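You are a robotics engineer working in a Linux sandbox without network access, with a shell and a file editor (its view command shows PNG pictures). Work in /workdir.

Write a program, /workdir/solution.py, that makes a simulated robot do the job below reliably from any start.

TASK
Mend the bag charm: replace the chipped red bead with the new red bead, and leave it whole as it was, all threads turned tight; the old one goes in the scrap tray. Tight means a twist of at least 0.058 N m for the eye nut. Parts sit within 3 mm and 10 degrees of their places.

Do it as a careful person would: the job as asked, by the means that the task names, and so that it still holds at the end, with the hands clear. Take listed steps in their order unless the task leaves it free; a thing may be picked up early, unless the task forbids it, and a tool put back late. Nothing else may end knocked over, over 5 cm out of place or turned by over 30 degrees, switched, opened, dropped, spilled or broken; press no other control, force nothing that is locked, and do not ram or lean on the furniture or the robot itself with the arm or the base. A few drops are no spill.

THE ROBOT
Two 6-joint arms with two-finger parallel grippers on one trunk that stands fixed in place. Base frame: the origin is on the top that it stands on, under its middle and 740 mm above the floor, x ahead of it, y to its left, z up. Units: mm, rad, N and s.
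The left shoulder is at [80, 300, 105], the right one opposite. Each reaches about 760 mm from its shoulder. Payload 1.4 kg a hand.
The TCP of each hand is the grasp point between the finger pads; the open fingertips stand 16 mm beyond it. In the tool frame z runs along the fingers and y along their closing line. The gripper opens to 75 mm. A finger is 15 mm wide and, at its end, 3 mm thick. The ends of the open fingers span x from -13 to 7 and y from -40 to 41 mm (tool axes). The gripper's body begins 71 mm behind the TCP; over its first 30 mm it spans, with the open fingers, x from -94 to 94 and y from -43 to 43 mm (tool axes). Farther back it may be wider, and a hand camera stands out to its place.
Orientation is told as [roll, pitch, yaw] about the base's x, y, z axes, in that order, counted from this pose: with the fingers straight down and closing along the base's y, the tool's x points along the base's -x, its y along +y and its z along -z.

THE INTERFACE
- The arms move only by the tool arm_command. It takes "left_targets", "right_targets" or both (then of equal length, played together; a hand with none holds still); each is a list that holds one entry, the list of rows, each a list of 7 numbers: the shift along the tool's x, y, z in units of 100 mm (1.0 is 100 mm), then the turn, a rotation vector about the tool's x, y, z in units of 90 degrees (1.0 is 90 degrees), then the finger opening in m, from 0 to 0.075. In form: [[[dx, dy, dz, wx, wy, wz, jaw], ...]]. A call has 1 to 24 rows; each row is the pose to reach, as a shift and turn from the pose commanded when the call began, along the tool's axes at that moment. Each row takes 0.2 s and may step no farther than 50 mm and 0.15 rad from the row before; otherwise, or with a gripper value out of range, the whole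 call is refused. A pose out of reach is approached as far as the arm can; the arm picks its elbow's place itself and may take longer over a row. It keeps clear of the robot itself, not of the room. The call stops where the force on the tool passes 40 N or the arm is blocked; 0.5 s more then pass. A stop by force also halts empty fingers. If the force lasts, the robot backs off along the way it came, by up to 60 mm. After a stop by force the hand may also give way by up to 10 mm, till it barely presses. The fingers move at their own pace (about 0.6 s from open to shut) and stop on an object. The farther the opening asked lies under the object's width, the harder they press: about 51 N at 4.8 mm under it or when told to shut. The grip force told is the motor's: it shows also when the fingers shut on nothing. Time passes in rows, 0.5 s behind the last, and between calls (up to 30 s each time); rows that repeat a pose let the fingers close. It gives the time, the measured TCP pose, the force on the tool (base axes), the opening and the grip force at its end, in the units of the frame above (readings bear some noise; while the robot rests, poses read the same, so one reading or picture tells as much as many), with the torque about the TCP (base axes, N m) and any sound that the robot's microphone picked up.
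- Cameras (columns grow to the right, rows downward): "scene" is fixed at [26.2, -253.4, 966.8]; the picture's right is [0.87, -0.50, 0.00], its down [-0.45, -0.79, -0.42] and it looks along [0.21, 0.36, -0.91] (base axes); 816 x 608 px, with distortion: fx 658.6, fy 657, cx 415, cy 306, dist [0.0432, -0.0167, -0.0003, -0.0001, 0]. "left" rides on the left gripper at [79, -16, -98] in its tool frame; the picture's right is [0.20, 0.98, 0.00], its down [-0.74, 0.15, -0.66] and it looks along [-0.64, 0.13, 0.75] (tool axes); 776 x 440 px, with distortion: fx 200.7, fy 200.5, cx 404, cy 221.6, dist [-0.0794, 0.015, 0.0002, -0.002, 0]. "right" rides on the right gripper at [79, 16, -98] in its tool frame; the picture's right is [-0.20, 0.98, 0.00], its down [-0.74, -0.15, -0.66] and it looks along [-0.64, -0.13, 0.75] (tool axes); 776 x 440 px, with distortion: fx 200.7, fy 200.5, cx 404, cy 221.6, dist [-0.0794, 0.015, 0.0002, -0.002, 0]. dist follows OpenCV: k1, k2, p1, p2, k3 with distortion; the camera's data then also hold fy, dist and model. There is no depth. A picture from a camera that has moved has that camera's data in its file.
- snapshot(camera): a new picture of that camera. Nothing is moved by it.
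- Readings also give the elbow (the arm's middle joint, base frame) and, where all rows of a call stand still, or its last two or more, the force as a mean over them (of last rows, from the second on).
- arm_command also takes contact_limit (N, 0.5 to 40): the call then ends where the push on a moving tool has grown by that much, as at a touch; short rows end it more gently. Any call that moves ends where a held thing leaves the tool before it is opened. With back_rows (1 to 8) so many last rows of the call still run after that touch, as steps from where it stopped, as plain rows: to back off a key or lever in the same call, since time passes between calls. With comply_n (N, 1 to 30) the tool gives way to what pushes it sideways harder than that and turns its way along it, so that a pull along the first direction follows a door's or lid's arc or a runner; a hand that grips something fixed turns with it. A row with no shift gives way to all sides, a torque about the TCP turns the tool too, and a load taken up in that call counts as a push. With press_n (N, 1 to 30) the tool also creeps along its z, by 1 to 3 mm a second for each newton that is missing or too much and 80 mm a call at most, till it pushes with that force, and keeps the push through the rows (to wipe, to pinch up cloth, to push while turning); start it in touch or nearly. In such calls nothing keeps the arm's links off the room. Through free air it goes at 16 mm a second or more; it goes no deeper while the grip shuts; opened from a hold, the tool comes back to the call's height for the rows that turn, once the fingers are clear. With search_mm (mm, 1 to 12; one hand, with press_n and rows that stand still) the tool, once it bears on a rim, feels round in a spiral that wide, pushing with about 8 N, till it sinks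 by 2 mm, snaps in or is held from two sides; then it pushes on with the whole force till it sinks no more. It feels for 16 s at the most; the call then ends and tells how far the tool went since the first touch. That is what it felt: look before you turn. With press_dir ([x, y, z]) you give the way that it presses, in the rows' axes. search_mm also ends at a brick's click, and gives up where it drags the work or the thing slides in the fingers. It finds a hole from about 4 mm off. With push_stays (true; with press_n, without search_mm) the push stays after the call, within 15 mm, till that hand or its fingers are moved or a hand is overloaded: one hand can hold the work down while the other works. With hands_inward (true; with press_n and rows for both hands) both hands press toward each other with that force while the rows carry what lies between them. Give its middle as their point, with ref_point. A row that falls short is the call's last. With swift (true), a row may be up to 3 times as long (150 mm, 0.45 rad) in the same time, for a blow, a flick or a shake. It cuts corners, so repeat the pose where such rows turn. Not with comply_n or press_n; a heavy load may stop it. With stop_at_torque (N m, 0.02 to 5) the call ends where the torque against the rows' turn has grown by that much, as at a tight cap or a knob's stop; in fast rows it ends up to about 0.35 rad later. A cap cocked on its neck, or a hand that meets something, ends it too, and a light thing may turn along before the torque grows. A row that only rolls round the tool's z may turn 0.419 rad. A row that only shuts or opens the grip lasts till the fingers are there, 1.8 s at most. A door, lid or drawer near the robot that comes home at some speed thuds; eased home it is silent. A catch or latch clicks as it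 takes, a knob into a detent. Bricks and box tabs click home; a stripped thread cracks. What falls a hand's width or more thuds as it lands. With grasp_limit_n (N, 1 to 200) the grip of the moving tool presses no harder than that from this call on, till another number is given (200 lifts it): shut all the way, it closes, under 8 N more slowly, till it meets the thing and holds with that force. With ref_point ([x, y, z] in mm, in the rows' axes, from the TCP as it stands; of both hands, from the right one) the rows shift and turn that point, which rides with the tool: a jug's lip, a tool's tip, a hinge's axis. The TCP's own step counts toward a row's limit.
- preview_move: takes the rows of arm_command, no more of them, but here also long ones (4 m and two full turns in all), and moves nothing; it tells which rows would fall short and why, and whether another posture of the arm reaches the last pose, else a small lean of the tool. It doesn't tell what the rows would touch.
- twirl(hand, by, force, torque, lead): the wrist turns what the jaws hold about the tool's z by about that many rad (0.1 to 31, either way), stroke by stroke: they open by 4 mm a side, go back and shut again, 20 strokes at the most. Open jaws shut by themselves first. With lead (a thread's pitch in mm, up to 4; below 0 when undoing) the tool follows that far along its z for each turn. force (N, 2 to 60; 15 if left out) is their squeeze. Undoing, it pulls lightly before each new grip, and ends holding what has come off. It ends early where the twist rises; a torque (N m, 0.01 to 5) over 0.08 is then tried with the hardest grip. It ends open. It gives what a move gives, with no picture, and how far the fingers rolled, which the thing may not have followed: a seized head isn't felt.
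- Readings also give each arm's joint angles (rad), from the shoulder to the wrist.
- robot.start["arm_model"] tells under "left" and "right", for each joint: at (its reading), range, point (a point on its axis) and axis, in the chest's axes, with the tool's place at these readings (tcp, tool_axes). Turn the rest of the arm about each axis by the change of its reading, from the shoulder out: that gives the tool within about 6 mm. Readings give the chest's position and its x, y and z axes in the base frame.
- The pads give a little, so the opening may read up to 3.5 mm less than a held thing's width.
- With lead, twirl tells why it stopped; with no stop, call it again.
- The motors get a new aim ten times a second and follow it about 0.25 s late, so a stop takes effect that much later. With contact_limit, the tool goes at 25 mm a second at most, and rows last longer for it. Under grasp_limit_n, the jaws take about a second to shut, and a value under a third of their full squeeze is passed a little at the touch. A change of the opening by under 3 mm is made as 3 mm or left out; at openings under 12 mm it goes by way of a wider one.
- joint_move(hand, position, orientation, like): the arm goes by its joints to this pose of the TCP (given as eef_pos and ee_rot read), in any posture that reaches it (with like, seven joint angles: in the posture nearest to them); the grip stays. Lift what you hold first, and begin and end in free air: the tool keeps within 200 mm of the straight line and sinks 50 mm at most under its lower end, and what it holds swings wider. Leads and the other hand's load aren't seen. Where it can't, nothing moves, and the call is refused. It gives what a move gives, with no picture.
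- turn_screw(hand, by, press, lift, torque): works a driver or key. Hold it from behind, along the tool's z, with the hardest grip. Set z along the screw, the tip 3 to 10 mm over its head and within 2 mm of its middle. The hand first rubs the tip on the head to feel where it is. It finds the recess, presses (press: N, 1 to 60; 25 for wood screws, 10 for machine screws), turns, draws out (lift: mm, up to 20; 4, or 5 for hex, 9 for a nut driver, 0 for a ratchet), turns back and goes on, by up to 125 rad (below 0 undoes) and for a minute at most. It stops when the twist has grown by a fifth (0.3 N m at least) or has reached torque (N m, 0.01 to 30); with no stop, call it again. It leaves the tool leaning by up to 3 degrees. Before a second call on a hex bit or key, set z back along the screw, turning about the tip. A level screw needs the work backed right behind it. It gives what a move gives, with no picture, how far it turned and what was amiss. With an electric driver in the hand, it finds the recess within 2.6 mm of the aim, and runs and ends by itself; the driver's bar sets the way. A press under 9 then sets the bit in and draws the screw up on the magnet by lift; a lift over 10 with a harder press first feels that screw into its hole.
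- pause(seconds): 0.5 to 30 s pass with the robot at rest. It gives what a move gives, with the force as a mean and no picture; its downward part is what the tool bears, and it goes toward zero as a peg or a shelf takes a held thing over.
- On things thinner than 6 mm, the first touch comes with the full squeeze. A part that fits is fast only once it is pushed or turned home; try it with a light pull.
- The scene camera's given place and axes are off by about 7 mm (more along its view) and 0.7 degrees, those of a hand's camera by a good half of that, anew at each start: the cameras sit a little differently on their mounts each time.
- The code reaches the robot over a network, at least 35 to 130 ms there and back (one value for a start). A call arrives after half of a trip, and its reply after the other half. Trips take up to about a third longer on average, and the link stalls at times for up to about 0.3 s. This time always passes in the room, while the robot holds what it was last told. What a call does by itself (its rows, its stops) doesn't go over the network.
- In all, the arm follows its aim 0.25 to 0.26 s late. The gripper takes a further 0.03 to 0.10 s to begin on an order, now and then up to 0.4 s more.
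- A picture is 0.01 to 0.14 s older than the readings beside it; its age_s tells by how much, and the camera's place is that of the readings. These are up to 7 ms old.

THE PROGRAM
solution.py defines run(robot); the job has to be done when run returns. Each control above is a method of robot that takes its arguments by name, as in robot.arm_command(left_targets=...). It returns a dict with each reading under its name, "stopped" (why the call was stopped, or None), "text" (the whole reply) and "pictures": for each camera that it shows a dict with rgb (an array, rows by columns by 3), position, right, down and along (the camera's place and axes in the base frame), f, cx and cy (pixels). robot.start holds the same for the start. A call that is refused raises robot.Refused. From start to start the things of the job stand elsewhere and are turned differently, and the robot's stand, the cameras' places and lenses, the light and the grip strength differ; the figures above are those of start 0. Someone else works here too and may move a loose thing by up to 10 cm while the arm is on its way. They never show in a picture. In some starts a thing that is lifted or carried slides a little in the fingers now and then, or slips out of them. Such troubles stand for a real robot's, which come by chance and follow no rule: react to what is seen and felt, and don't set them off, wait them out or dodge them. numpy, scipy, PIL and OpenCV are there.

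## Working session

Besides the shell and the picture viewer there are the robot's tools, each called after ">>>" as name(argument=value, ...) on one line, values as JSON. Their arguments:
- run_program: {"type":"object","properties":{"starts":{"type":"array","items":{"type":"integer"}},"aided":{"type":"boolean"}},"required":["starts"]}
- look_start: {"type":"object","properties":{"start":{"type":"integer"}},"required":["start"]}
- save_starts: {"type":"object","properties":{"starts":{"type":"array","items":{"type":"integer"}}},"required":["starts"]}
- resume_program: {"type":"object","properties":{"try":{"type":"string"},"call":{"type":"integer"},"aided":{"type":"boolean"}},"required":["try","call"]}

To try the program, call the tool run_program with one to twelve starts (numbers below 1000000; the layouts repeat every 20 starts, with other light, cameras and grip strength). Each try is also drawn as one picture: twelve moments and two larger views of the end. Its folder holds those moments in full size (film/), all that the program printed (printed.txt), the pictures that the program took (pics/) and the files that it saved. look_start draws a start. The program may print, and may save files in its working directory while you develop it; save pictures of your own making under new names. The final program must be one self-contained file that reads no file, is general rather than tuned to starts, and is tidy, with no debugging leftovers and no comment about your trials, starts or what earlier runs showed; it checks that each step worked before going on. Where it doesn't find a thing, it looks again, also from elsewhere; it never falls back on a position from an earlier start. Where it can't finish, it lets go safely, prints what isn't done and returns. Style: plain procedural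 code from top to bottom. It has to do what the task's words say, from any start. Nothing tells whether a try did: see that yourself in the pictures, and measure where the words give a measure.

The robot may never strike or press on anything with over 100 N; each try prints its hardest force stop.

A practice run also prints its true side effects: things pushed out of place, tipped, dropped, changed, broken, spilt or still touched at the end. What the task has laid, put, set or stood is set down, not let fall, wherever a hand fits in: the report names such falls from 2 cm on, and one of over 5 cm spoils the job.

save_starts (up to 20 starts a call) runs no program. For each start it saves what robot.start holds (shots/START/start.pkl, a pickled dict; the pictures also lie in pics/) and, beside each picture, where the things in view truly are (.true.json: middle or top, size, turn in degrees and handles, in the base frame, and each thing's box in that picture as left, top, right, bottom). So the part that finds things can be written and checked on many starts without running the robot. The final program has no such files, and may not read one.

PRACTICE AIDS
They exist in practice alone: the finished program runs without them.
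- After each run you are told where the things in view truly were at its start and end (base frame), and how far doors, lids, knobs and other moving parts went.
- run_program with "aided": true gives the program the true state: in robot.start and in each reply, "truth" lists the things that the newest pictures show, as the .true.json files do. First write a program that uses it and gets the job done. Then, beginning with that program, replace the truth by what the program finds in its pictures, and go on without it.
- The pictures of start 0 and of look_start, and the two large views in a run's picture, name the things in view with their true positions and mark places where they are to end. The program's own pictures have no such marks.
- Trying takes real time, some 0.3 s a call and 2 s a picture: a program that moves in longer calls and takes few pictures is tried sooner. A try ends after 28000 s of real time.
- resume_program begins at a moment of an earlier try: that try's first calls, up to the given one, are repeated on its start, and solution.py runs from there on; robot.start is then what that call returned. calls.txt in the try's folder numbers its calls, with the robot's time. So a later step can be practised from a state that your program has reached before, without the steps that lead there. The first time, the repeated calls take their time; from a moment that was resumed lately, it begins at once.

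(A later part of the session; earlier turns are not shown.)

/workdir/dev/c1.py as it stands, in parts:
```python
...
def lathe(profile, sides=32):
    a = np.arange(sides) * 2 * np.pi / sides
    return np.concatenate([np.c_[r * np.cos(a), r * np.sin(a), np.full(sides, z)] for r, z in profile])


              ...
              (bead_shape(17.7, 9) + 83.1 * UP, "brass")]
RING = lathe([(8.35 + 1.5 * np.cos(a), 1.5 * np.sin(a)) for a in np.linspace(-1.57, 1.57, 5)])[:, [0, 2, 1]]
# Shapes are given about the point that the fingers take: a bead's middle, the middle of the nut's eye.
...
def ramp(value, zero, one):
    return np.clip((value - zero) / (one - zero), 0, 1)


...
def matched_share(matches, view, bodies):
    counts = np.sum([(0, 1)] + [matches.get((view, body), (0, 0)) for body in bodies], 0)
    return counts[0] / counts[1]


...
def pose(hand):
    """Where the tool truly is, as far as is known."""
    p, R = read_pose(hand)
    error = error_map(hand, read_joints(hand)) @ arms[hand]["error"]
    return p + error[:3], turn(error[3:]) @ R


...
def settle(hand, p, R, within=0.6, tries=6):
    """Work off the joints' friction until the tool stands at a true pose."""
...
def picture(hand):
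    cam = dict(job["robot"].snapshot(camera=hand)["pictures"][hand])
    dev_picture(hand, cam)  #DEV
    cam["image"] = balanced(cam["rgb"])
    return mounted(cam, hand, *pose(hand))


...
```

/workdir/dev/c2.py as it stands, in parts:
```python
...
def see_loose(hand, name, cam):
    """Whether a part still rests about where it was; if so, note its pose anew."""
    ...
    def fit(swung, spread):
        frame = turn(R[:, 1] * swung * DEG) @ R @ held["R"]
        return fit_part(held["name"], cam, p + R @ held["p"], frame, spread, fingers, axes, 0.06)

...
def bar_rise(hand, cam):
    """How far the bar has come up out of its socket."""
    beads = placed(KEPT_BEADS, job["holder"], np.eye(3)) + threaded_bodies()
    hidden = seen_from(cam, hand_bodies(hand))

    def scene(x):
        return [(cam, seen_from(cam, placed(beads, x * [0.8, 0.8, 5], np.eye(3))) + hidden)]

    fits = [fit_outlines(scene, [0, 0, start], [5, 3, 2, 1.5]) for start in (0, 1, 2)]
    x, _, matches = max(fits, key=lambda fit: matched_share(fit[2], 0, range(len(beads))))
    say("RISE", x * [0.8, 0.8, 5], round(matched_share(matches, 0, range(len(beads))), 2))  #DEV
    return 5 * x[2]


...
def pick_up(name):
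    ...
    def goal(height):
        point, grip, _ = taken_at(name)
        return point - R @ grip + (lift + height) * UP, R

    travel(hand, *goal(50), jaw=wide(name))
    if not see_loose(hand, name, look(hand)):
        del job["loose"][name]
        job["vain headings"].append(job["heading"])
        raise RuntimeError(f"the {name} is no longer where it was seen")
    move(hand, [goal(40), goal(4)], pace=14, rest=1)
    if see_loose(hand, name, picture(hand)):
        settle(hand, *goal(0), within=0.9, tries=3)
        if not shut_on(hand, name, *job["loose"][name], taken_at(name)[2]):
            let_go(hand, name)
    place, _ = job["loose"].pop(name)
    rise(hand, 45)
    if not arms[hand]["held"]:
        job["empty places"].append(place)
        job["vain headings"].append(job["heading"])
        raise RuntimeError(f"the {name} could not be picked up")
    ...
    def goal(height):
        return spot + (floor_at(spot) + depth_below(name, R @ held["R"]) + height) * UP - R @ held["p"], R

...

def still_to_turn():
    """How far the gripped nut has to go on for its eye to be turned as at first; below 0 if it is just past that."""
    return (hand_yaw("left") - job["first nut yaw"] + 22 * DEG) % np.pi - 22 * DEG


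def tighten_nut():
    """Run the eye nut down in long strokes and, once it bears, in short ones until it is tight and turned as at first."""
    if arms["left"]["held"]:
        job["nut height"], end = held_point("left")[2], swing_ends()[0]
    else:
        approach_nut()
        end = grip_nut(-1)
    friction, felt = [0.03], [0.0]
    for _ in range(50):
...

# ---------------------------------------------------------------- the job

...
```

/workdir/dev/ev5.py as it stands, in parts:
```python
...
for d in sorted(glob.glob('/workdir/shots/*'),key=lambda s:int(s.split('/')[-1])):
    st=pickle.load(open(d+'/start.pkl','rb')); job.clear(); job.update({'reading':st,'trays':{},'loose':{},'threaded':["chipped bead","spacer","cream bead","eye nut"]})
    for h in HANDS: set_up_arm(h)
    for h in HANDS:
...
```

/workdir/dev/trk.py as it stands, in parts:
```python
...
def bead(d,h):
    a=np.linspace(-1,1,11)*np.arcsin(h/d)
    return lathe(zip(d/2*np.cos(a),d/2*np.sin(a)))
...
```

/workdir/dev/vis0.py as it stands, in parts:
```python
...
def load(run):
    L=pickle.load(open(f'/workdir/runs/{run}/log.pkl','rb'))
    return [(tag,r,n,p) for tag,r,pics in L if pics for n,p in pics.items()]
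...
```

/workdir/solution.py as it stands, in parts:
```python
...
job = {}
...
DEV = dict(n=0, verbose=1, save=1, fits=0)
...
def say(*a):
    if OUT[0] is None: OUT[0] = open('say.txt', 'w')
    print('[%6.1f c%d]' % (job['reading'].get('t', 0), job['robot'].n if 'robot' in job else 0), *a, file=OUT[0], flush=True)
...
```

>>> run_program(starts=[63,74,65,77], aided=true)

```text
start 63: the program ran to its end; ended at 763 s after 558 calls; force stops 0; side effects: none; picture: runs/042_start63/film.png
truly, at the start (base frame, mm): wooden bead middle [255.0, 100.0, 50.0], turned -90.0 degrees; turquoise bead middle [255.0, 100.0, 69.0], turned -90.0 degrees; brass spacer bead middle [255.0, 100.0, 83.0], turned -90.0 degrees; red bead middle [273.0, -17.0, 16.0], turned -89.0 degrees; brass spacer bead middle [255.0, 100.0, 115.0], turned -90.0 degrees; cream bead middle [255.0, 100.0, 128.0], turned -90.0 degrees; eye nut middle [255.0, 100.0, 152.0], turned -90.0 degrees; chipped red bead middle [255.0, 100.0, 99.0], turned -90.0 degrees; charm scrap top [280.0, -160.0, 4.0], turned -90.0 degrees; bead sorting tray middle [285.0, 295.0, 5.0], turned -90.0 degrees; scrap tray middle [280.0, -160.0, 9.0], turned -90.0 degrees; charm bar middle [255.0, 100.0, 80.0], turned -90.0 degrees; leaflet middle [627.0, 100.0, 203.0], turned -90.0 degrees; new bead tray middle [273.0, -17.0, 5.0], turned -89.0 degrees
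truly, at the end (base frame, mm): wooden bead middle [255.0, 100.0, 50.0], turned -92.0 degrees; turquoise bead middle [255.0, 100.0, 69.0], turned -92.0 degrees; brass spacer bead middle [255.0, 100.0, 83.0], turned -93.0 degrees; red bead middle [255.0, 100.0, 99.0], turned -126.0 degrees; brass spacer bead middle [255.0, 100.0, 115.0], turned -80.0 degrees; cream bead middle [255.0, 100.0, 128.0], turned -91.0 degrees; eye nut middle [255.0, 100.0, 152.0], turned -90.0 degrees; chipped red bead middle [284.0, -153.0, 16.0], turned -78.0 degrees; charm scrap top [280.0, -160.0, 4.0], turned -90.0 degrees; bead sorting tray middle [285.0, 295.0, 5.0], turned -90.0 degrees; scrap tray middle [280.0, -160.0, 9.0], turned -90.0 degrees; charm bar middle [255.0, 100.0, 80.0], turned -92.0 degrees; new bead tray middle [273.0, -17.0, 5.0], turned -89.0 degrees; leaflet middle [627.0, 100.0, 203.0], turned -90.0 degrees
inject spacer 5
Setback: the spacer slipped out of the fingers.
Setback: the spacer could not be picked up.
Setback: the spacer is no longer where it was seen.
Setback: the spacer could not be picked up.
Setback: the spacer is nowhere to be seen.
inject eye nut 7
Setback: the eye nut slipped out of the fingers.
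friction 0.035 13 felt [0.   0.1  0.11 0.13]
The eye nut is down on its seat and took a twist of 0.13 N m.
The charm is mended, and the chipped bead lies in the scrap tray.

start 74: the program ran to its end; ended at 974 s after 718 calls; force stops 1, the hardest at 45 N; side effects: none; picture: runs/042_start74/film.png
truly, at the start (base frame, mm): wooden bead middle [205.0, 100.0, 50.0], turned -90.0 degrees; turquoise bead middle [205.0, 100.0, 69.0], turned -90.0 degrees; brass spacer bead middle [205.0, 100.0, 83.0], turned -90.0 degrees; red bead middle [208.0, -42.0, 16.0], turned -106.0 degrees; brass spacer bead middle [205.0, 100.0, 115.0], turned -90.0 degrees; cream bead middle [205.0, 100.0, 128.0], turned -90.0 degrees; eye nut middle [205.0, 100.0, 152.0], turned -90.0 degrees; chipped red bead middle [205.0, 100.0, 99.0], turned -90.0 degrees; charm scrap top [230.0, -160.0, 4.0], turned -90.0 degrees; bead sorting tray middle [235.0, 295.0, 5.0], turned -90.0 degrees; scrap tray middle [230.0, -160.0, 9.0], turned -90.0 degrees; leaflet middle [570.0, 117.0, 203.0], turned -89.0 degrees; charm bar middle [205.0, 100.0, 80.0], turned -90.0 degrees; new bead tray middle [208.0, -42.0, 5.0], turned -106.0 degrees
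truly, at the end (base frame, mm): wooden bead middle [205.0, 100.0, 50.0], turned -89.0 degrees; turquoise bead middle [205.0, 100.0, 69.0], turned -89.0 degrees; brass spacer bead middle [205.0, 100.0, 83.0], turned -89.0 degrees; red bead middle [205.0, 99.0, 99.0], turned 175.0 degrees; brass spacer bead middle [205.0, 99.0, 115.0], turned -83.0 degrees; cream bead middle [205.0, 99.0, 128.0], turned -71.0 degrees; eye nut middle [205.0, 100.0, 152.0], turned 92.0 degrees; chipped red bead middle [233.0, -153.0, 16.0], turned -79.0 degrees; charm scrap top [230.0, -160.0, 4.0], turned -90.0 degrees; bead sorting tray middle [238.0, 304.0, 5.0], turned -91.0 degrees; scrap tray middle [230.0, -160.0, 9.0], turned -90.0 degrees; charm bar middle [205.0, 100.0, 80.0], turned -91.0 degrees; leaflet middle [570.0, 117.0, 203.0], turned -89.0 degrees; new bead tray middle [205.0, -63.0, 5.0], turned -100.0 degrees
inject new bead 4
Setback: the new bead slipped out of the fingers.
Setback: the new bead slipped out of the fingers.
inject eye nut 7
Setback: the eye nut slipped out of the fingers.
Setback: the eye nut could not be picked up.
Setback: the eye nut could not be picked up.
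Setback: the eye nut is nowhere to be seen.
Setback: the eye nut could not be picked up.
Setback: the eye nut could not be picked up.
Setback: the eye nut is nowhere to be seen.
Setback: the eye nut could not be picked up.
friction 0.030 13 felt [0.   0.11 0.14 0.14]
The eye nut is down on its seat and took a twist of 0.14 N m.
The charm is mended, and the chipped bead lies in the scrap tray.

start 65: the program ran to its end; ended at 681 s after 509 calls; force stops 0; side effects: none; picture: runs/042_start65/film.png
truly, at the start (base frame, mm): wooden bead middle [255.0, 150.0, 50.0], turned -90.0 degrees; turquoise bead middle [255.0, 150.0, 69.0], turned -90.0 degrees; red bead middle [301.0, 12.0, 16.0], turned -66.0 degrees; brass spacer bead middle [255.0, 150.0, 115.0], turned -90.0 degrees; cream bead middle [255.0, 150.0, 128.0], turned -90.0 degrees; eye nut middle [255.0, 150.0, 152.0], turned -90.0 degrees; chipped red bead middle [255.0, 150.0, 99.0], turned -90.0 degrees; charm scrap top [280.0, -110.0, 4.0], turned -90.0 degrees; bead sorting tray middle [285.0, 345.0, 5.0], turned -90.0 degrees; charm bar middle [255.0, 150.0, 80.0], turned -90.0 degrees; scrap tray middle [280.0, -110.0, 9.0], turned -90.0 degrees; leaflet middle [615.0, 172.0, 203.0], turned -90.0 degrees; new bead tray middle [301.0, 12.0, 5.0], turned -66.0 degrees
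truly, at the end (base frame, mm): wooden bead middle [256.0, 150.0, 50.0], turned -88.0 degrees; turquoise bead middle [256.0, 150.0, 69.0], turned -88.0 degrees; brass spacer bead middle [256.0, 150.0, 83.0], turned -88.0 degrees; red bead middle [255.0, 150.0, 99.0], turned -94.0 degrees; brass spacer bead middle [255.0, 150.0, 115.0], turned -20.0 degrees; cream bead middle [256.0, 150.0, 128.0], turned -89.0 degrees; eye nut middle [255.0, 150.0, 152.0], turned -88.0 degrees; chipped red bead middle [283.0, -102.0, 16.0], turned -69.0 degrees; charm scrap top [280.0, -110.0, 4.0], turned -90.0 degrees; bead sorting tray middle [285.0, 345.0, 5.0], turned -90.0 degrees; charm bar middle [255.0, 150.0, 80.0], turned -91.0 degrees; scrap tray middle [280.0, -110.0, 9.0], turned -90.0 degrees; leaflet middle [615.0, 172.0, 203.0], turned -90.0 degrees; new bead tray middle [301.0, 12.0, 5.0], turned -65.0 degrees
inject chipped bead 3
Setback: the chipped bead slipped out of the fingers.
inject spacer 5
Setback: the spacer slipped out of the fingers.
Setback: the spacer has swung in the fingers.
friction 0.023 13 felt [0.   0.12 0.11 0.15]
The eye nut is down on its seat and took a twist of 0.15 N m.
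The charm is mended, and the chipped bead lies in the scrap tray.

start 77: the program ran to its end; ended at 764 s after 556 calls; force stops 0; side effects: none; picture: runs/042_start77/film.png
truly, at the start (base frame, mm): wooden bead middle [255.0, 50.0, 50.0], turned -90.0 degrees; turquoise bead middle [255.0, 50.0, 69.0], turned -90.0 degrees; red bead middle [201.0, -84.0, 16.0], turned -83.0 degrees; brass spacer bead middle [255.0, 50.0, 115.0], turned -90.0 degrees; cream bead middle [255.0, 50.0, 128.0], turned -90.0 degrees; eye nut middle [255.0, 50.0, 152.0], turned -90.0 degrees; chipped red bead middle [255.0, 50.0, 99.0], turned -90.0 degrees; charm scrap top [280.0, -210.0, 4.0], turned -90.0 degrees; bead sorting tray middle [285.0, 245.0, 5.0], turned -90.0 degrees; scrap tray middle [280.0, -210.0, 9.0], turned -90.0 degrees; leaflet middle [621.0, 143.0, 203.0], turned -91.0 degrees; charm bar middle [255.0, 50.0, 80.0], turned -90.0 degrees; new bead tray middle [201.0, -84.0, 5.0], turned -83.0 degrees
truly, at the end (base frame, mm): wooden bead middle [255.0, 49.0, 50.0], turned -91.0 degrees; turquoise bead middle [255.0, 49.0, 69.0], turned -91.0 degrees; brass spacer bead middle [255.0, 49.0, 83.0], turned -92.0 degrees; red bead middle [255.0, 50.0, 99.0], turned -101.0 degrees; brass spacer bead middle [255.0, 50.0, 115.0], turned -87.0 degrees; cream bead middle [255.0, 50.0, 128.0], turned -61.0 degrees; eye nut middle [255.0, 50.0, 152.0], turned -88.0 degrees; chipped red bead middle [287.0, -198.0, 16.0], turned 59.0 degrees; charm scrap top [280.0, -205.0, 4.0], turned -89.0 degrees; bead sorting tray middle [285.0, 245.0, 5.0], turned -90.0 degrees; scrap tray middle [280.0, -205.0, 9.0], turned -89.0 degrees;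 new bead tray middle [201.0, -84.0, 5.0], turned -83.0 degrees; charm bar middle [255.0, 50.0, 80.0], turned -92.0 degrees; leaflet middle [621.0, 143.0, 203.0], turned -91.0 degrees
inject cream bead 1
Setback: the cream bead slipped out of the fingers.
inject chipped bead 3
Setback: the chipped bead slipped out of the fingers.
Setback: the chipped bead could not be picked up.
Setback: the chipped bead could not be picked up.
Setback: the chipped bead is nowhere to be seen.
Setback: the chipped bead could not be picked up.
friction 0.022 13 felt [0.   0.13 0.13 0.16]
The eye nut is down on its seat and took a twist of 0.16 N m.
The charm is mended, and the chipped bead lies in the scrap tray.
```

```bash
cd /workdir; grep -v "FIT" runs/042_start74/say.txt | sed -n '/INJECT new/,/CHECKPOINT 3/p' | cut -c1-210 | head -60; echo ...; grep -v FIT runs/042_start74/say.txt | grep -B8 -A4 "TEXT.*force" | cut -c1-230 | head -50
```

```text
[ 311.5 c244] INJECT new bead 4 4 10
[ 314.3 c245] TEXT ['heard: thud'] None
[ 314.3 c245] SETBACK the new bead slipped out of the fingers
[ 317.6 c248] CAND new bead [ 139.79 -133.09   14.37] [-0.63 -0.76  0.17] 0.73 0.88 False
[ 320.6 c250] CAND new bead [ 141.06 -132.93   14.12] [0.39 0.92 0.04] 0.72 0.9 True
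[ 320.6 c251] ATTITUDE right new bead 68 38 0.0 1.1
[ 323.3 c253] LOOSE new bead [ 141.76 -132.31   13.24] [ 0.35  0.93 -0.05] 0.75
[ 325.1 c255] LOOSE new bead [ 141.72 -130.94   12.44] [ 0.37  0.92 -0.13] 0.81
[ 328.7 c259] shut new bead r p [ 140.  -136.5   22.3] yaw 67.6 tilt 38.3 F [-0.2, 0.0, 1.8] T [-0.03, 0.02, 0.01] w 23.9 52.2 
[ 330.0 c260] TEXT ['stopped in row 4 (right hand): the held thing left the tool; the commanded pose is now the measured one'] stopped in row 4 (right hand): the held thing left the tool; the commanded pose is 
[ 330.0 c260] SETBACK the new bead slipped out of the fingers
[ 330.0 c261] CAND new bead [ 113.25 -114.98   12.14] [-0.51 -0.86  0.08] 0.88 0.89 True
[ 330.0 c262] ATTITUDE right new bead 56 38 0.0 1.0
[ 332.4 c264] LOOSE new bead [ 115.34 -117.11   11.83] [-0.42 -0.9   0.1 ] 0.79
[ 334.2 c266] LOOSE new bead [ 116.36 -117.23   12.01] [-0.44 -0.89  0.11] 0.71
[ 337.8 c270] shut new bead r p [ 113.9 -121.9   22.8] yaw 56.3 tilt 38.3 F [0.4, 1.5, 0.3] T [-0.02, 0.0, -0.03] w 23.6 51.9 
[ 339.1 c272] HELD new bead [ 2.09 -0.13 11.13] [-24.9  -51.02] 0.8 23.6
[ 339.1 c273] HELD new bead [ 2.06 -0.16 11.16] [-24.84 -50.99] 0.85 23.6
[ 339.1 c274] ATTITUDE right new bead 140 -38 0.0 2.6
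[ 344.1 c276] HELD new bead [ 1.91 -0.13 11.17] [8.69 0.57] 0.98 23.6
[ 345.9 c278] HELD new bead [ 2.   -0.19 10.91] [8.22 2.07] 0.88 23.6
[ 348.5 c281] TOUCH [29.51 28.57 28.25 28.08] [0.0, 0.0, 2.0]
[ 349.3 c282] PUT new bead [   9.44 -142.28   21.02] [0.14 0.04 0.99]
[ 351.7 c285] CAND new bead [  10.06 -143.5    13.83] [-0.   -0.01  1.  ] 0.97 0.91 True
[ 351.7 c286] ATTITUDE right new bead 91 28 0.0 0.0
[ 356.1 c288] LOOSE new bead [   8.46 -139.41   14.65] [-0.   -0.01  1.  ] 0.8
[ 357.9 c290] LOOSE new bead [   8.56 -139.7    15.27] [-0.01 -0.02  1.  ] 0.76
[ 361.4 c294] shut new bead r p [   8.8 -144.    24.3] yaw -268.6 tilt 28.1 F [-0.9, 0.4, 0.3] T [0.02, -0.01, 0.03] w 23.6 52.2 
[ 362.8 c296] HELD new bead [ 0.87  0.15 10.44] [-0.17 -0.74] 0.81 23.6
[ 365.6 c298] HELD new bead [ 1.09  0.21 10.27] [ 0.05 -0.26] 0.78 23.6
[ 368.1 c302] HELD new bead [1.28 0.16 9.87] [0.09 0.17] 0.76 23.6
[ 370.9 c306] HELD new bead [1.39 0.25 9.76] [-0.32 -0.74] 0.79 23.6
[ 372.9 c307] PUSH new bead (0, 0) [0.11 0.8  4.83] [ 0.64  0.94 -2.13] [-0.5, 0.2, 0.4]
[ 372.9 c308] HELD new bead [1.61 0.2  9.43] [-0.37 -1.  ] 0.77 23.6
[ 372.9 c308] ON TIP [ 0.53  0.66 -1.77] [ 0.4   0.79 -0.47]
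[ 375.3 c311] HELD new bead [3.76 0.63 6.32] [-0.14 -0.45] 0.74 23.6
[ 377.3 c312] PUSH new bead (0, 0) [-0.57  0.19  4.72] [0.29 4.12 2.22] [-0.9, -1.8, 0.6]
[ 377.3 c313] HELD new bead [3.67 0.74 6.47] [-0.54 -1.09] 0.73 23.6
[ 377.3 c313] ON TIP [1.19 4.37 2.25] [ 0.39  0.79 -0.47]
[ 381.2 c318] HELD new bead [1.52 0.33 9.58] [-0.18 -0.57] 0.84 23.6
[ 383.8 c322] HELD new bead [1.74 0.24 9.21] [-0.06  0.17] 0.73 23.6
[ 385.7 c323] PUSH new bead (2.5, 0) [ 0.37 -0.63  4.69] [0.01 3.54 0.74] [-0.1, -0.4, 1.8]
[ 385.7 c324] HELD new bead [1.93 0.25 9.03] [-0.51 -1.28] 0.79 23.6
[ 385.7 c324] ON TIP [0.51 3.04 0.77] [ 0.39  0.79 -0.48]
[ 389.5 c329] HELD new bead [ 1.05  0.2  10.27] [-0.05 -0.24] 0.76 23.6
[ 391.5 c330] PUSH new bead (-2.5, 0) [-0.8  -0.28  4.98] [-0.26  0.43 -3.69] [0.2, 2.0, 1.5]
[ 394.3 c331] SEAT [0.58 2.01 1.63] [0.5, 2.3, 1.8]
[ 397.1 c334] SEATED new bead [-0.49  0.08  0.25] 0.98 0.9
[ 397.1 c334] CHECKPOINT 3 334
...
[ 563.7 c455] ATTITUDE left eye nut 28 38 2.9 7.0
[ 566.7 c457] LOOSE eye nut [-12.18  64.98  10.31] [-0.87 -0.47 -0.13] 0.66
[ 568.7 c459] LOOSE eye nut [-14.09  64.12   9.19] [-0.88 -0.46 -0.1 ] 0.53
[ 570.2 c460] SETBACK the eye nut could not be picked up
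[ 570.2 c461] CAND eye nut [-11.72  66.07   9.9 ] [-0.88 -0.46 -0.14] 0.72 0.82 True
[ 570.2 c462] ATTITUDE left eye nut -140 -38 2.3 8.0
[ 578.3 c465] LOOSE eye nut [-6.57 70.17  9.66] [-0.92 -0.38 -0.13] 0.66
[ 580.2 c467] LOOSE eye nut [-5.66 69.74  8.72] [-0.91 -0.38 -0.17] 0.66
[ 583.5 c470] TEXT ['stops so far: 1, the hardest at 45 N', 'stopped in row 2 (left hand): the force on the tool passed its limit at 45 N (the readings are from after the stop); the commanded pose is now the measured one'] stopped
[ 584.8 c471] TEXT ['stops so far: 1, the hardest at 45 N'] None
[ 584.8 c471] shut eye nut l p [ 6.7 73.3 41.4] yaw -141.0 tilt -42.3 F [0.6, 1.2, 0.8] T [0.02, -0.07, -0.01] w 0.0 37.4 
[ 585.8 c472] TEXT ['stops so far: 1, the hardest at 45 N'] None
[ 587.2 c473] TEXT ['stops so far: 1, the hardest at 45 N'] None
```

```bash
cd /workdir; python3 - <<'EOF'
import pickle,glob,numpy as np
out=[]
for f in sorted(glob.glob('runs/0[234][0457]_start*/calls.pkl')):
    if not f.split('/')[1][:3] in ('024','027','035','040'): continue
    C=pickle.load(open(f,'rb'))
    for i,(n,name,kw,r) in enumerate(C):
        if name!='arm_command': continue
        hand='left' if 'left_targets' in kw else 'right'
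        rows=kw[hand+'_targets'][0]
        if len(rows)==1 and rows[0][6]==0 and abs(np.array(rows[0][:6])).max()<1e-9 and r[hand+'_eef_pos'][2]<70 and r[hand+'_gripper_width']<30:
            j=i-1
            while C[j][1]=='arm_command' and C[j][2][hand+'_targets'][0][0][6]>0: j-=1
            if C[j][1]!='snapshot': continue
            out.append(C[j-1][3][hand+'_eef_pos'][2]-r[hand+'_eef_pos'][2])
out=np.array(out); print(len(out), np.percentile(out,[0,2,50,98,100]).round(1))
EOF
grep -v FIT runs/042_start74/say.txt | grep -c . ; python3 - <<'EOF'
import pickle
C=pickle.load(open('/workdir/runs/042_start74/calls.pkl','rb'))
for n,name,kw,r in C[461:472]:
    print(n,name,r.get('left_eef_pos'),r.get('left_ft_force'))
EOF
```

```text
132 [2.1 2.7 4.9 8.4 9.2]
482
462 preview_move None None
463 arm_command [211.5, 171.1, 168.3] [0.9, 2.0, -1.0]
464 arm_command [208.2, 171.6, 79.5] [-0.2, 0.0, 1.7]
465 snapshot None None
466 arm_command [216.5, 174.8, 44.3] [-4.0, 0.2, 10.8]
467 snapshot None None
468 arm_command [219.7, 174.1, 45.3] [-9.5, 0.0, 22.6]
469 arm_command [218.8, 176.7, 42.6] [-14.7, -2.5, 30.5]
470 arm_command [222.1, 179.9, 52.7] [-0.2, 1.2, 2.2]
471 arm_command [219.2, 177.1, 45.5] [0.6, 1.2, 0.8]
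472 arm_command [214.8, 182.8, 45.4] [-3.0, 0.3, 2.9]
```

```bash
cd /workdir/dev; python3 - <<'EOF'
s=open('c2.py').read()
old='''    if see_loose(hand, name, picture(hand)):
        settle('''
new='''    came_down = pose(hand)[0][2] < goal(14)[0][2]
    if came_down and see_loose(hand, name, picture(hand)):
        settle('''
assert old in s; s=s.replace(old,new)
open('c2.py','w').write(s)
EOF
cat > final.sh <<'EOF'
#!/bin/bash
cd /workdir/dev
cat head.py c1.py c2.py | grep -v '#DEV$' > ../solution.py
python3 -c "import ast;ast.parse(open('/workdir/solution.py').read())"
EOF
cat > head.py <<'EOF'
"""Mend the bag charm: swap its chipped red bead for the new one.

The eye nut, the cream bead and the spacer come off the bar and wait in the sorting tray, the chipped bead goes into
the scrap tray, and the charm is built up again in its old order with the new bead. The hand cameras find every part
and, by way of the holder, also the arms' own errors. Lengths are in mm, angles in rad; a pose is a place p and axes R.
"""
EOF
bash final.sh; cd ..; wc -l solution.py; grep -n -E "DEV|dev_|say\(|show\(|last_fit|open\(|pickle" solution.py; awk 'length>120 {print FILENAME": "FNR": "length}' solution.py; python3 -m pyflakes solution.py; python3 - <<'EOF'
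import ast,re
src=open('/workdir/solution.py').read(); t=ast.parse(src)
names=[n.name for n in t.body if isinstance(n,ast.FunctionDef)]+[x.id for n in t.body if isinstance(n,ast.Assign) for x in n.targets if isinstance(x,ast.Name)]
for n in names:
    if len(re.findall(r'\b'+n+r'\b',src))<2: print('unused',n)
# unused locals / args
for f in ast.walk(t):
    if isinstance(f,ast.FunctionDef):
        st={x.id for x in ast.walk(f) if isinstance(x,ast.Name) and isinstance(x.ctx,ast.Store)}|{a.arg for a in f.args.args}
        ld={x.id for x in ast.walk(f) if isinstance(x,ast.Name) and isinstance(x.ctx,ast.Load)}
        u=st-ld-{'_'}
        if u: print(f.name,u)
EOF
```

```text
1660 solution.py
solution.py: 109: 123
solution.py: 203: 125
solution.py: 751: 123
solution.py: 830: 121
solution.py: 905: 124
solution.py: 1516: 122
solution.py: 1658: 123
bar_rise {'matches'}
python3.13: No module named pyflakes
```

View /workdir/start0/pics/000_scene.png

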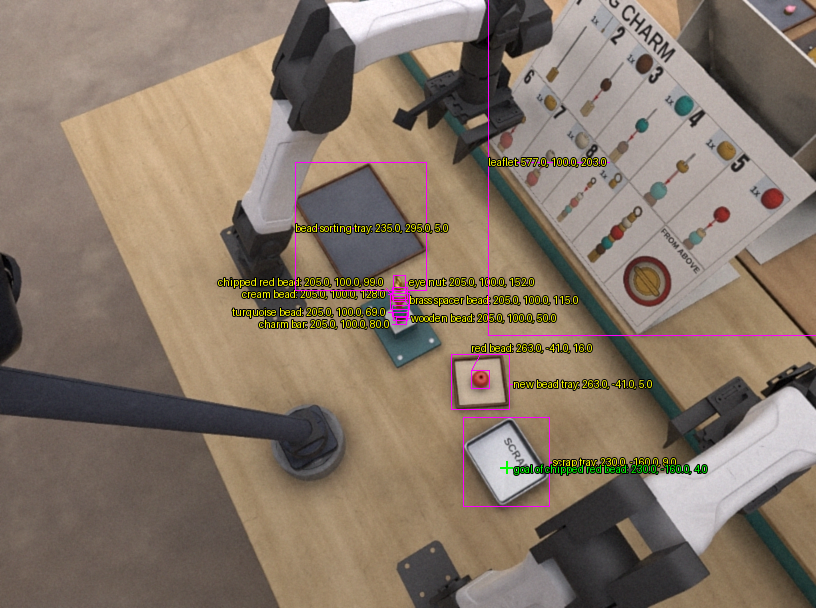

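```bash
cd /workdir; for f in runs/0{35,40}_start*/say.txt; do echo -n "$(echo $f | cut -d/ -f2): "; sed -n '/PUSH eye nut/,$p' $f | grep "turned" | tail -5 | sed 's/.*yaw \([-0-9.]*\) .* w [0-9.]* [0-9.]* \(s\?\).*/\1\2/' | tr '\n' ' '; sed -n '/PUSH eye nut/,$p' $f | grep -c turned | tr '\n' ' '; grep -m3 "NUT z" $f | awk '{printf "%s ", $(NF-2)}'; echo; done; sed -n '109p;203p;751p;830p;905p;1516p;1658p' solution.py
```

```text
035_start82: -121.8 -46.8s -60.8 -77.0 -92.7 16 87 87 73 
035_start83: -113.9 -45.4s -58.5 -73.3 -88.4 16 92 91 94 
035_start84: -119.4 -54.8s -67.7 -81.8 -95.9 16 84 82 87 
035_start85: -106.1 -51.0s -63.1 -77.1 -90.4 16 89 87 99 
035_start86: -127.9 -44.4s -57.2 -71.9 -86.5 16 93 90 94 
035_start87: -112.9 -40.8s -55.2 -71.3 -87.0 16 92 91 95 
035_start88: -116.4 -46.7s -59.9 -74.1 -88.7 16 91 92 91 
035_start89: -126.2 -43.7s -57.6 -72.8 -88.3 16 91 92 93 
035_start90: 0 
035_start93: -127.3 -46.5s -60.8 -76.4 -92.3 16 88 87 89 
040_start11: -121.0 -41.8s -56.9 -73.9 -91.3 16 89 88 90 
040_start203: -114.1 -44.8s -57.8 -72.1 -87.0 16 91 93 94 
040_start255: -115.8 -53.3s -66.1 -80.9 -95.1 16 84 84 87 
040_start260: -102.7 -119.4 -124.4 0.2 -16.7 18 92 91 93 
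040_start273: -127.1 -42.4s -58.1 -75.3 -92.8 16 87 87 90 
040_start274: -122.7 -44.1s -57.8 -73.0 -87.8 16 92 91 94 
040_start90: -106.0 -55.5s -66.7 -79.3 -92.3 16 88 88 87 
                    grip=np.array([1, 0, 11.5]), shapes=[(lathe([(7.45, -21.9), (7.45, -11)]), "brass"), (RING, "brass")]),
        return np.maximum(glint, ramp(yellow - other_yellow, 0.015, 0.06) * ramp(yellow, 0.05, 0.09) * ramp(warm, 0.26, 0.2))
            if count < 12 or ray[2] > -0.35 or own[2] < 0.55 or any(np.linalg.norm(ray - other) < 0.025 for other in rays):
    """Note how a part rests if the picture shows it clearly or bears out a lead; else give the places it seems to be."""
# Boxes round the fingertips, the fingers, the gripper's body, its camera and the wrist: lower and upper corners, tool axes.
    """Run the eye nut down in long strokes and, once it bears, in short ones until it is tight and turned as at first."""
        print(f"Stopped: {trouble}. Not done:", "; ".join(f"{name} -> {goal}" for name, goal in steps) or "the last check")
```

```bash
cd /workdir/dev; python3 - <<'EOF'
def sub(s, old, new):
    assert s.count(old) == 1, (s.count(old), old)
    return s.replace(old, new)
s=open('c2.py').read(); o=open('c2_040.py').read()
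a,b=s.index('def still_to_turn'),s.index('# ---------------------------------------------------------------- the job')
s=s[:a]+o[o.index('def tighten_nut'):o.index('# ---------------------------------------------------------------- the job')]+s[b:]
s=sub(s,'"""Run the eye nut down in long strokes and, once it bears, in short ones until it is tight and turned as at first."""',
        '"""Run the nut down in long strokes and, once it bears, in short ones until it is tight and turned as at first."""')
s=sub(s,'''            if count < 12 or ray[2] > -0.35 or own[2] < 0.55 or any(np.linalg.norm(ray - other) < 0.025 for other in rays):
''','''            known = any(np.linalg.norm(ray - other) < 0.025 for other in rays)
            if known or count < 12 or ray[2] > -0.35 or own[2] < 0.55:
''')
s=sub(s,'"""Note how a part rests if the picture shows it clearly or bears out a lead; else give the places it seems to be."""',
        '"""Note how a part rests if the picture shows it clearly or bears out a lead; else give where it seems to be."""')
s=sub(s,"# Boxes round the fingertips, the fingers, the gripper's body, its camera and the wrist: lower and upper corners, tool axes.",
        "# Boxes round the fingertips, the fingers, the gripper's body, its camera and the wrist: two corners each, tool axes.")
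s=sub(s,'''        print(f"Stopped: {trouble}. Not done:", "; ".join(f"{name} -> {goal}" for name, goal in steps) or "the last check")
''','''        undone = "; ".join(f"{name} -> {goal}" for name, goal in steps) or "the last look at the scrap tray"
        print(f"Stopped: {trouble}. Not done: {undone}.")
''')
s=sub(s,'''    x, _, matches = max(fits, key=lambda fit: matched_share(fit[2], 0, range(len(beads))))
    say("RISE", x * [0.8, 0.8, 5], round(matched_share(matches, 0, range(len(beads))), 2))  #DEV
''','''    x = max(fits, key=lambda fit: matched_share(fit[2], 0, range(len(beads))))[0]
    say("RISE", x * [0.8, 0.8, 5], 1)  #DEV
''')
open('c2.py','w').write(s)
s=open('c1.py').read()
s=sub(s,'''                    grip=np.array([1, 0, 11.5]), shapes=[(lathe([(7.45, -21.9), (7.45, -11)]), "brass"), (RING, "brass")]),
''','''                    grip=np.array([1, 0, 11.5]), shapes=[(BARREL, "brass"), (RING, "brass")]),
''')
s=sub(s,'RING = lathe(','BARREL = lathe([(7.45, -21.9), (7.45, -11)])\nRING = lathe(')
s=sub(s,'''        return np.maximum(glint, ramp(yellow - other_yellow, 0.015, 0.06) * ramp(yellow, 0.05, 0.09) * ramp(warm, 0.26, 0.2))
''','''        golden = ramp(yellow - other_yellow, 0.015, 0.06) * ramp(yellow, 0.05, 0.09) * ramp(warm, 0.26, 0.2)
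        return np.maximum(glint, golden)
''')
open('c1.py','w').write(s)
EOF
bash final.sh; cd ..; awk 'length>120 {print FNR": "length}' solution.py; grep -n -E "DEV|dev_|say\(|show\(|last_fit|open\(|pickle|truth" solution.py; python3 - <<'EOF'
import ast,builtins,re
src=open('/workdir/solution.py').read(); t=ast.parse(src)
ns={}; exec(compile(src,'solution.py','exec'),ns)
for f in [n for n in t.body if isinstance(n,ast.FunctionDef)]:
    bound={x.id for x in ast.walk(f) if isinstance(x,ast.Name) and isinstance(x.ctx,ast.Store)}|{x.arg for x in ast.walk(f) if isinstance(x,ast.arg)}|{x.name for x in ast.walk(f) if isinstance(x,(ast.FunctionDef,ast.ExceptHandler))}
    for x in ast.walk(f):
        if isinstance(x,ast.Name) and isinstance(x.ctx,ast.Load) and x.id not in bound and x.id not in ns and not hasattr(builtins,x.id): print('undefined',f.name,x.id)
print('triple blanks',len(re.findall(r'\n\n\n\n',src)))
EOF
sed -n '/^def tighten_nut/,/^def busy_hand/p' solution.py; sed -n '/^def run/,$p' solution.py; grep -n "#" solution.py | grep -v -- "-----"; md5sum solution.py; cp solution.py dev/final_a.py
```

```text
triple blanks 0
def tighten_nut():
    """Run the nut down in long strokes and, once it bears, in short ones until it is tight and turned as at first."""
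    if arms["left"]["held"]:
        job["nut height"], end = held_point("left")[2], swing_ends()[0]
    else:
        approach_nut()
        end = grip_nut(-1)
    friction, felt = [0.03], [0.0]
    for _ in range(50):
        if end is None:
            felt.append(steady_twist() - np.median(friction))
            break
        bears = felt[-1] > TIGHT / 2 or stroke(end, stop_at_torque=TIGHT)
        if bears:
            to_go = (hand_yaw("left") - job["first nut yaw"] - 5 * DEG) % np.pi + 5 * DEG
            stroke(max(end, hand_yaw("left") - to_go / np.ceil(to_go / (18 * DEG))))
            felt.append(steady_twist() - np.median(friction))
            as_at_first = abs(wrap(job["nut yaw"] - job["first nut yaw"], np.pi)) < 5 * DEG
            if as_at_first and np.mean(felt[-2:]) > TIGHT or felt[-1] > 2.5 * TIGHT:
                break
        else:
            friction.append(steady_twist())
        if not bears or hand_yaw("left") - end < 5 * DEG:
            let_go("left", "eye nut")
            end = grip_nut(-1)
    else:
        raise RuntimeError("the eye nut does not come tight")
    let_go("left", "eye nut")
    if see_nut(look("left")) and job["nut height"] > PARTS["eye nut"]["seat"] + 1.8:
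        unscrew_nut()
        raise RuntimeError("the eye nut jammed above its seat")
    print(f"The eye nut is down on its seat and took a twist of {felt[-1]:.2f} N m.")


# ---------------------------------------------------------------- the job

def busy_hand():
def run(robot):
    job.update({"robot": robot, "reading": robot.start, "trays": {}, "loose": {}, "last seen": {},
                "threaded": ["chipped bead", "spacer", "cream bead", "eye nut"], "heading": 0.0,
                "nut height": PARTS["eye nut"]["seat"], "nut yaw": 0.0})
    for hand in HANDS:
        set_up_arm(hand)
    steps = [("new bead", "aside"), ("eye nut", "aside"), ("cream bead", "aside"), ("spacer", "aside"),
             ("chipped bead", "scrap tray"), ("new bead", "bar"), ("spacer", "bar"), ("cream bead", "bar"),
             ("eye nut", "bar")]
    try:
        survey()
        while steps:
            bring(*steps[0])
            steps.pop(0)
        check_scrap()
        print("The charm is mended, and the chipped bead lies in the scrap tray.")
    except Exception as trouble:
        undone = "; ".join(f"{name} -> {goal}" for name, goal in steps) or "the last look at the scrap tray"
        print(f"Stopped: {trouble}. Not done: {undone}.")
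    if "holder" in job:
        stand_down()
17:# Spread of the arm's errors: joint zeros, base tilt, base shift, then the play of the moment.
96:# Shapes are given about the point that the fingers take: a bead's middle, the middle of the nut's eye.
97:# That point lies foot above the part's underside, seat above the bench when on the bar, and at grip in the tool.
98:# A part that lies on its side is taken across its girth, waist below that point.
99:# A part counts as seen where a picture bears out at least that share of its outline.
112:TIP = 144.0  # height of the bar's upper end
113:TIGHT = 0.10  # N m: the 0.058 asked for, with a margin for the wrist's rough sense of torque
114:PAST_SEAT = 64 * DEG  # the nut meets its seat whole turns after it is set on, and is tight this much further
115:LOW_TILT = 38 * DEG  # the most that a hand can lean with its fingertips on the bench
116:# Length, width and height of each tray's grey, and the height of its rim.
908:# Boxes round the fingertips, the fingers, the gripper's body, its camera and the wrist: two corners each, tool axes.
912:# The edge of a finger, from the camera's side round its tip.
1385:        # The part rests on the tip, and its height there tells how far along the line of sight it sits.
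3fb3a91e911ba901583ed571b573f0ba  solution.py
```

```bash
cd /workdir/dev; python3 - <<'EOF'
s=open('c2.py').read()
old='''    job.update({"robot": robot, "reading": robot.start'''
assert s.count(old)==1
open('c2.py','w').write(s.replace(old,'    job.clear()\n'+old))
EOF
bash final.sh; cd ..; md5sum solution.py; cp solution.py dev/final_a.py
```

```text
770ab3a418e6ed8947ef71691c12ccaa  solution.py
```

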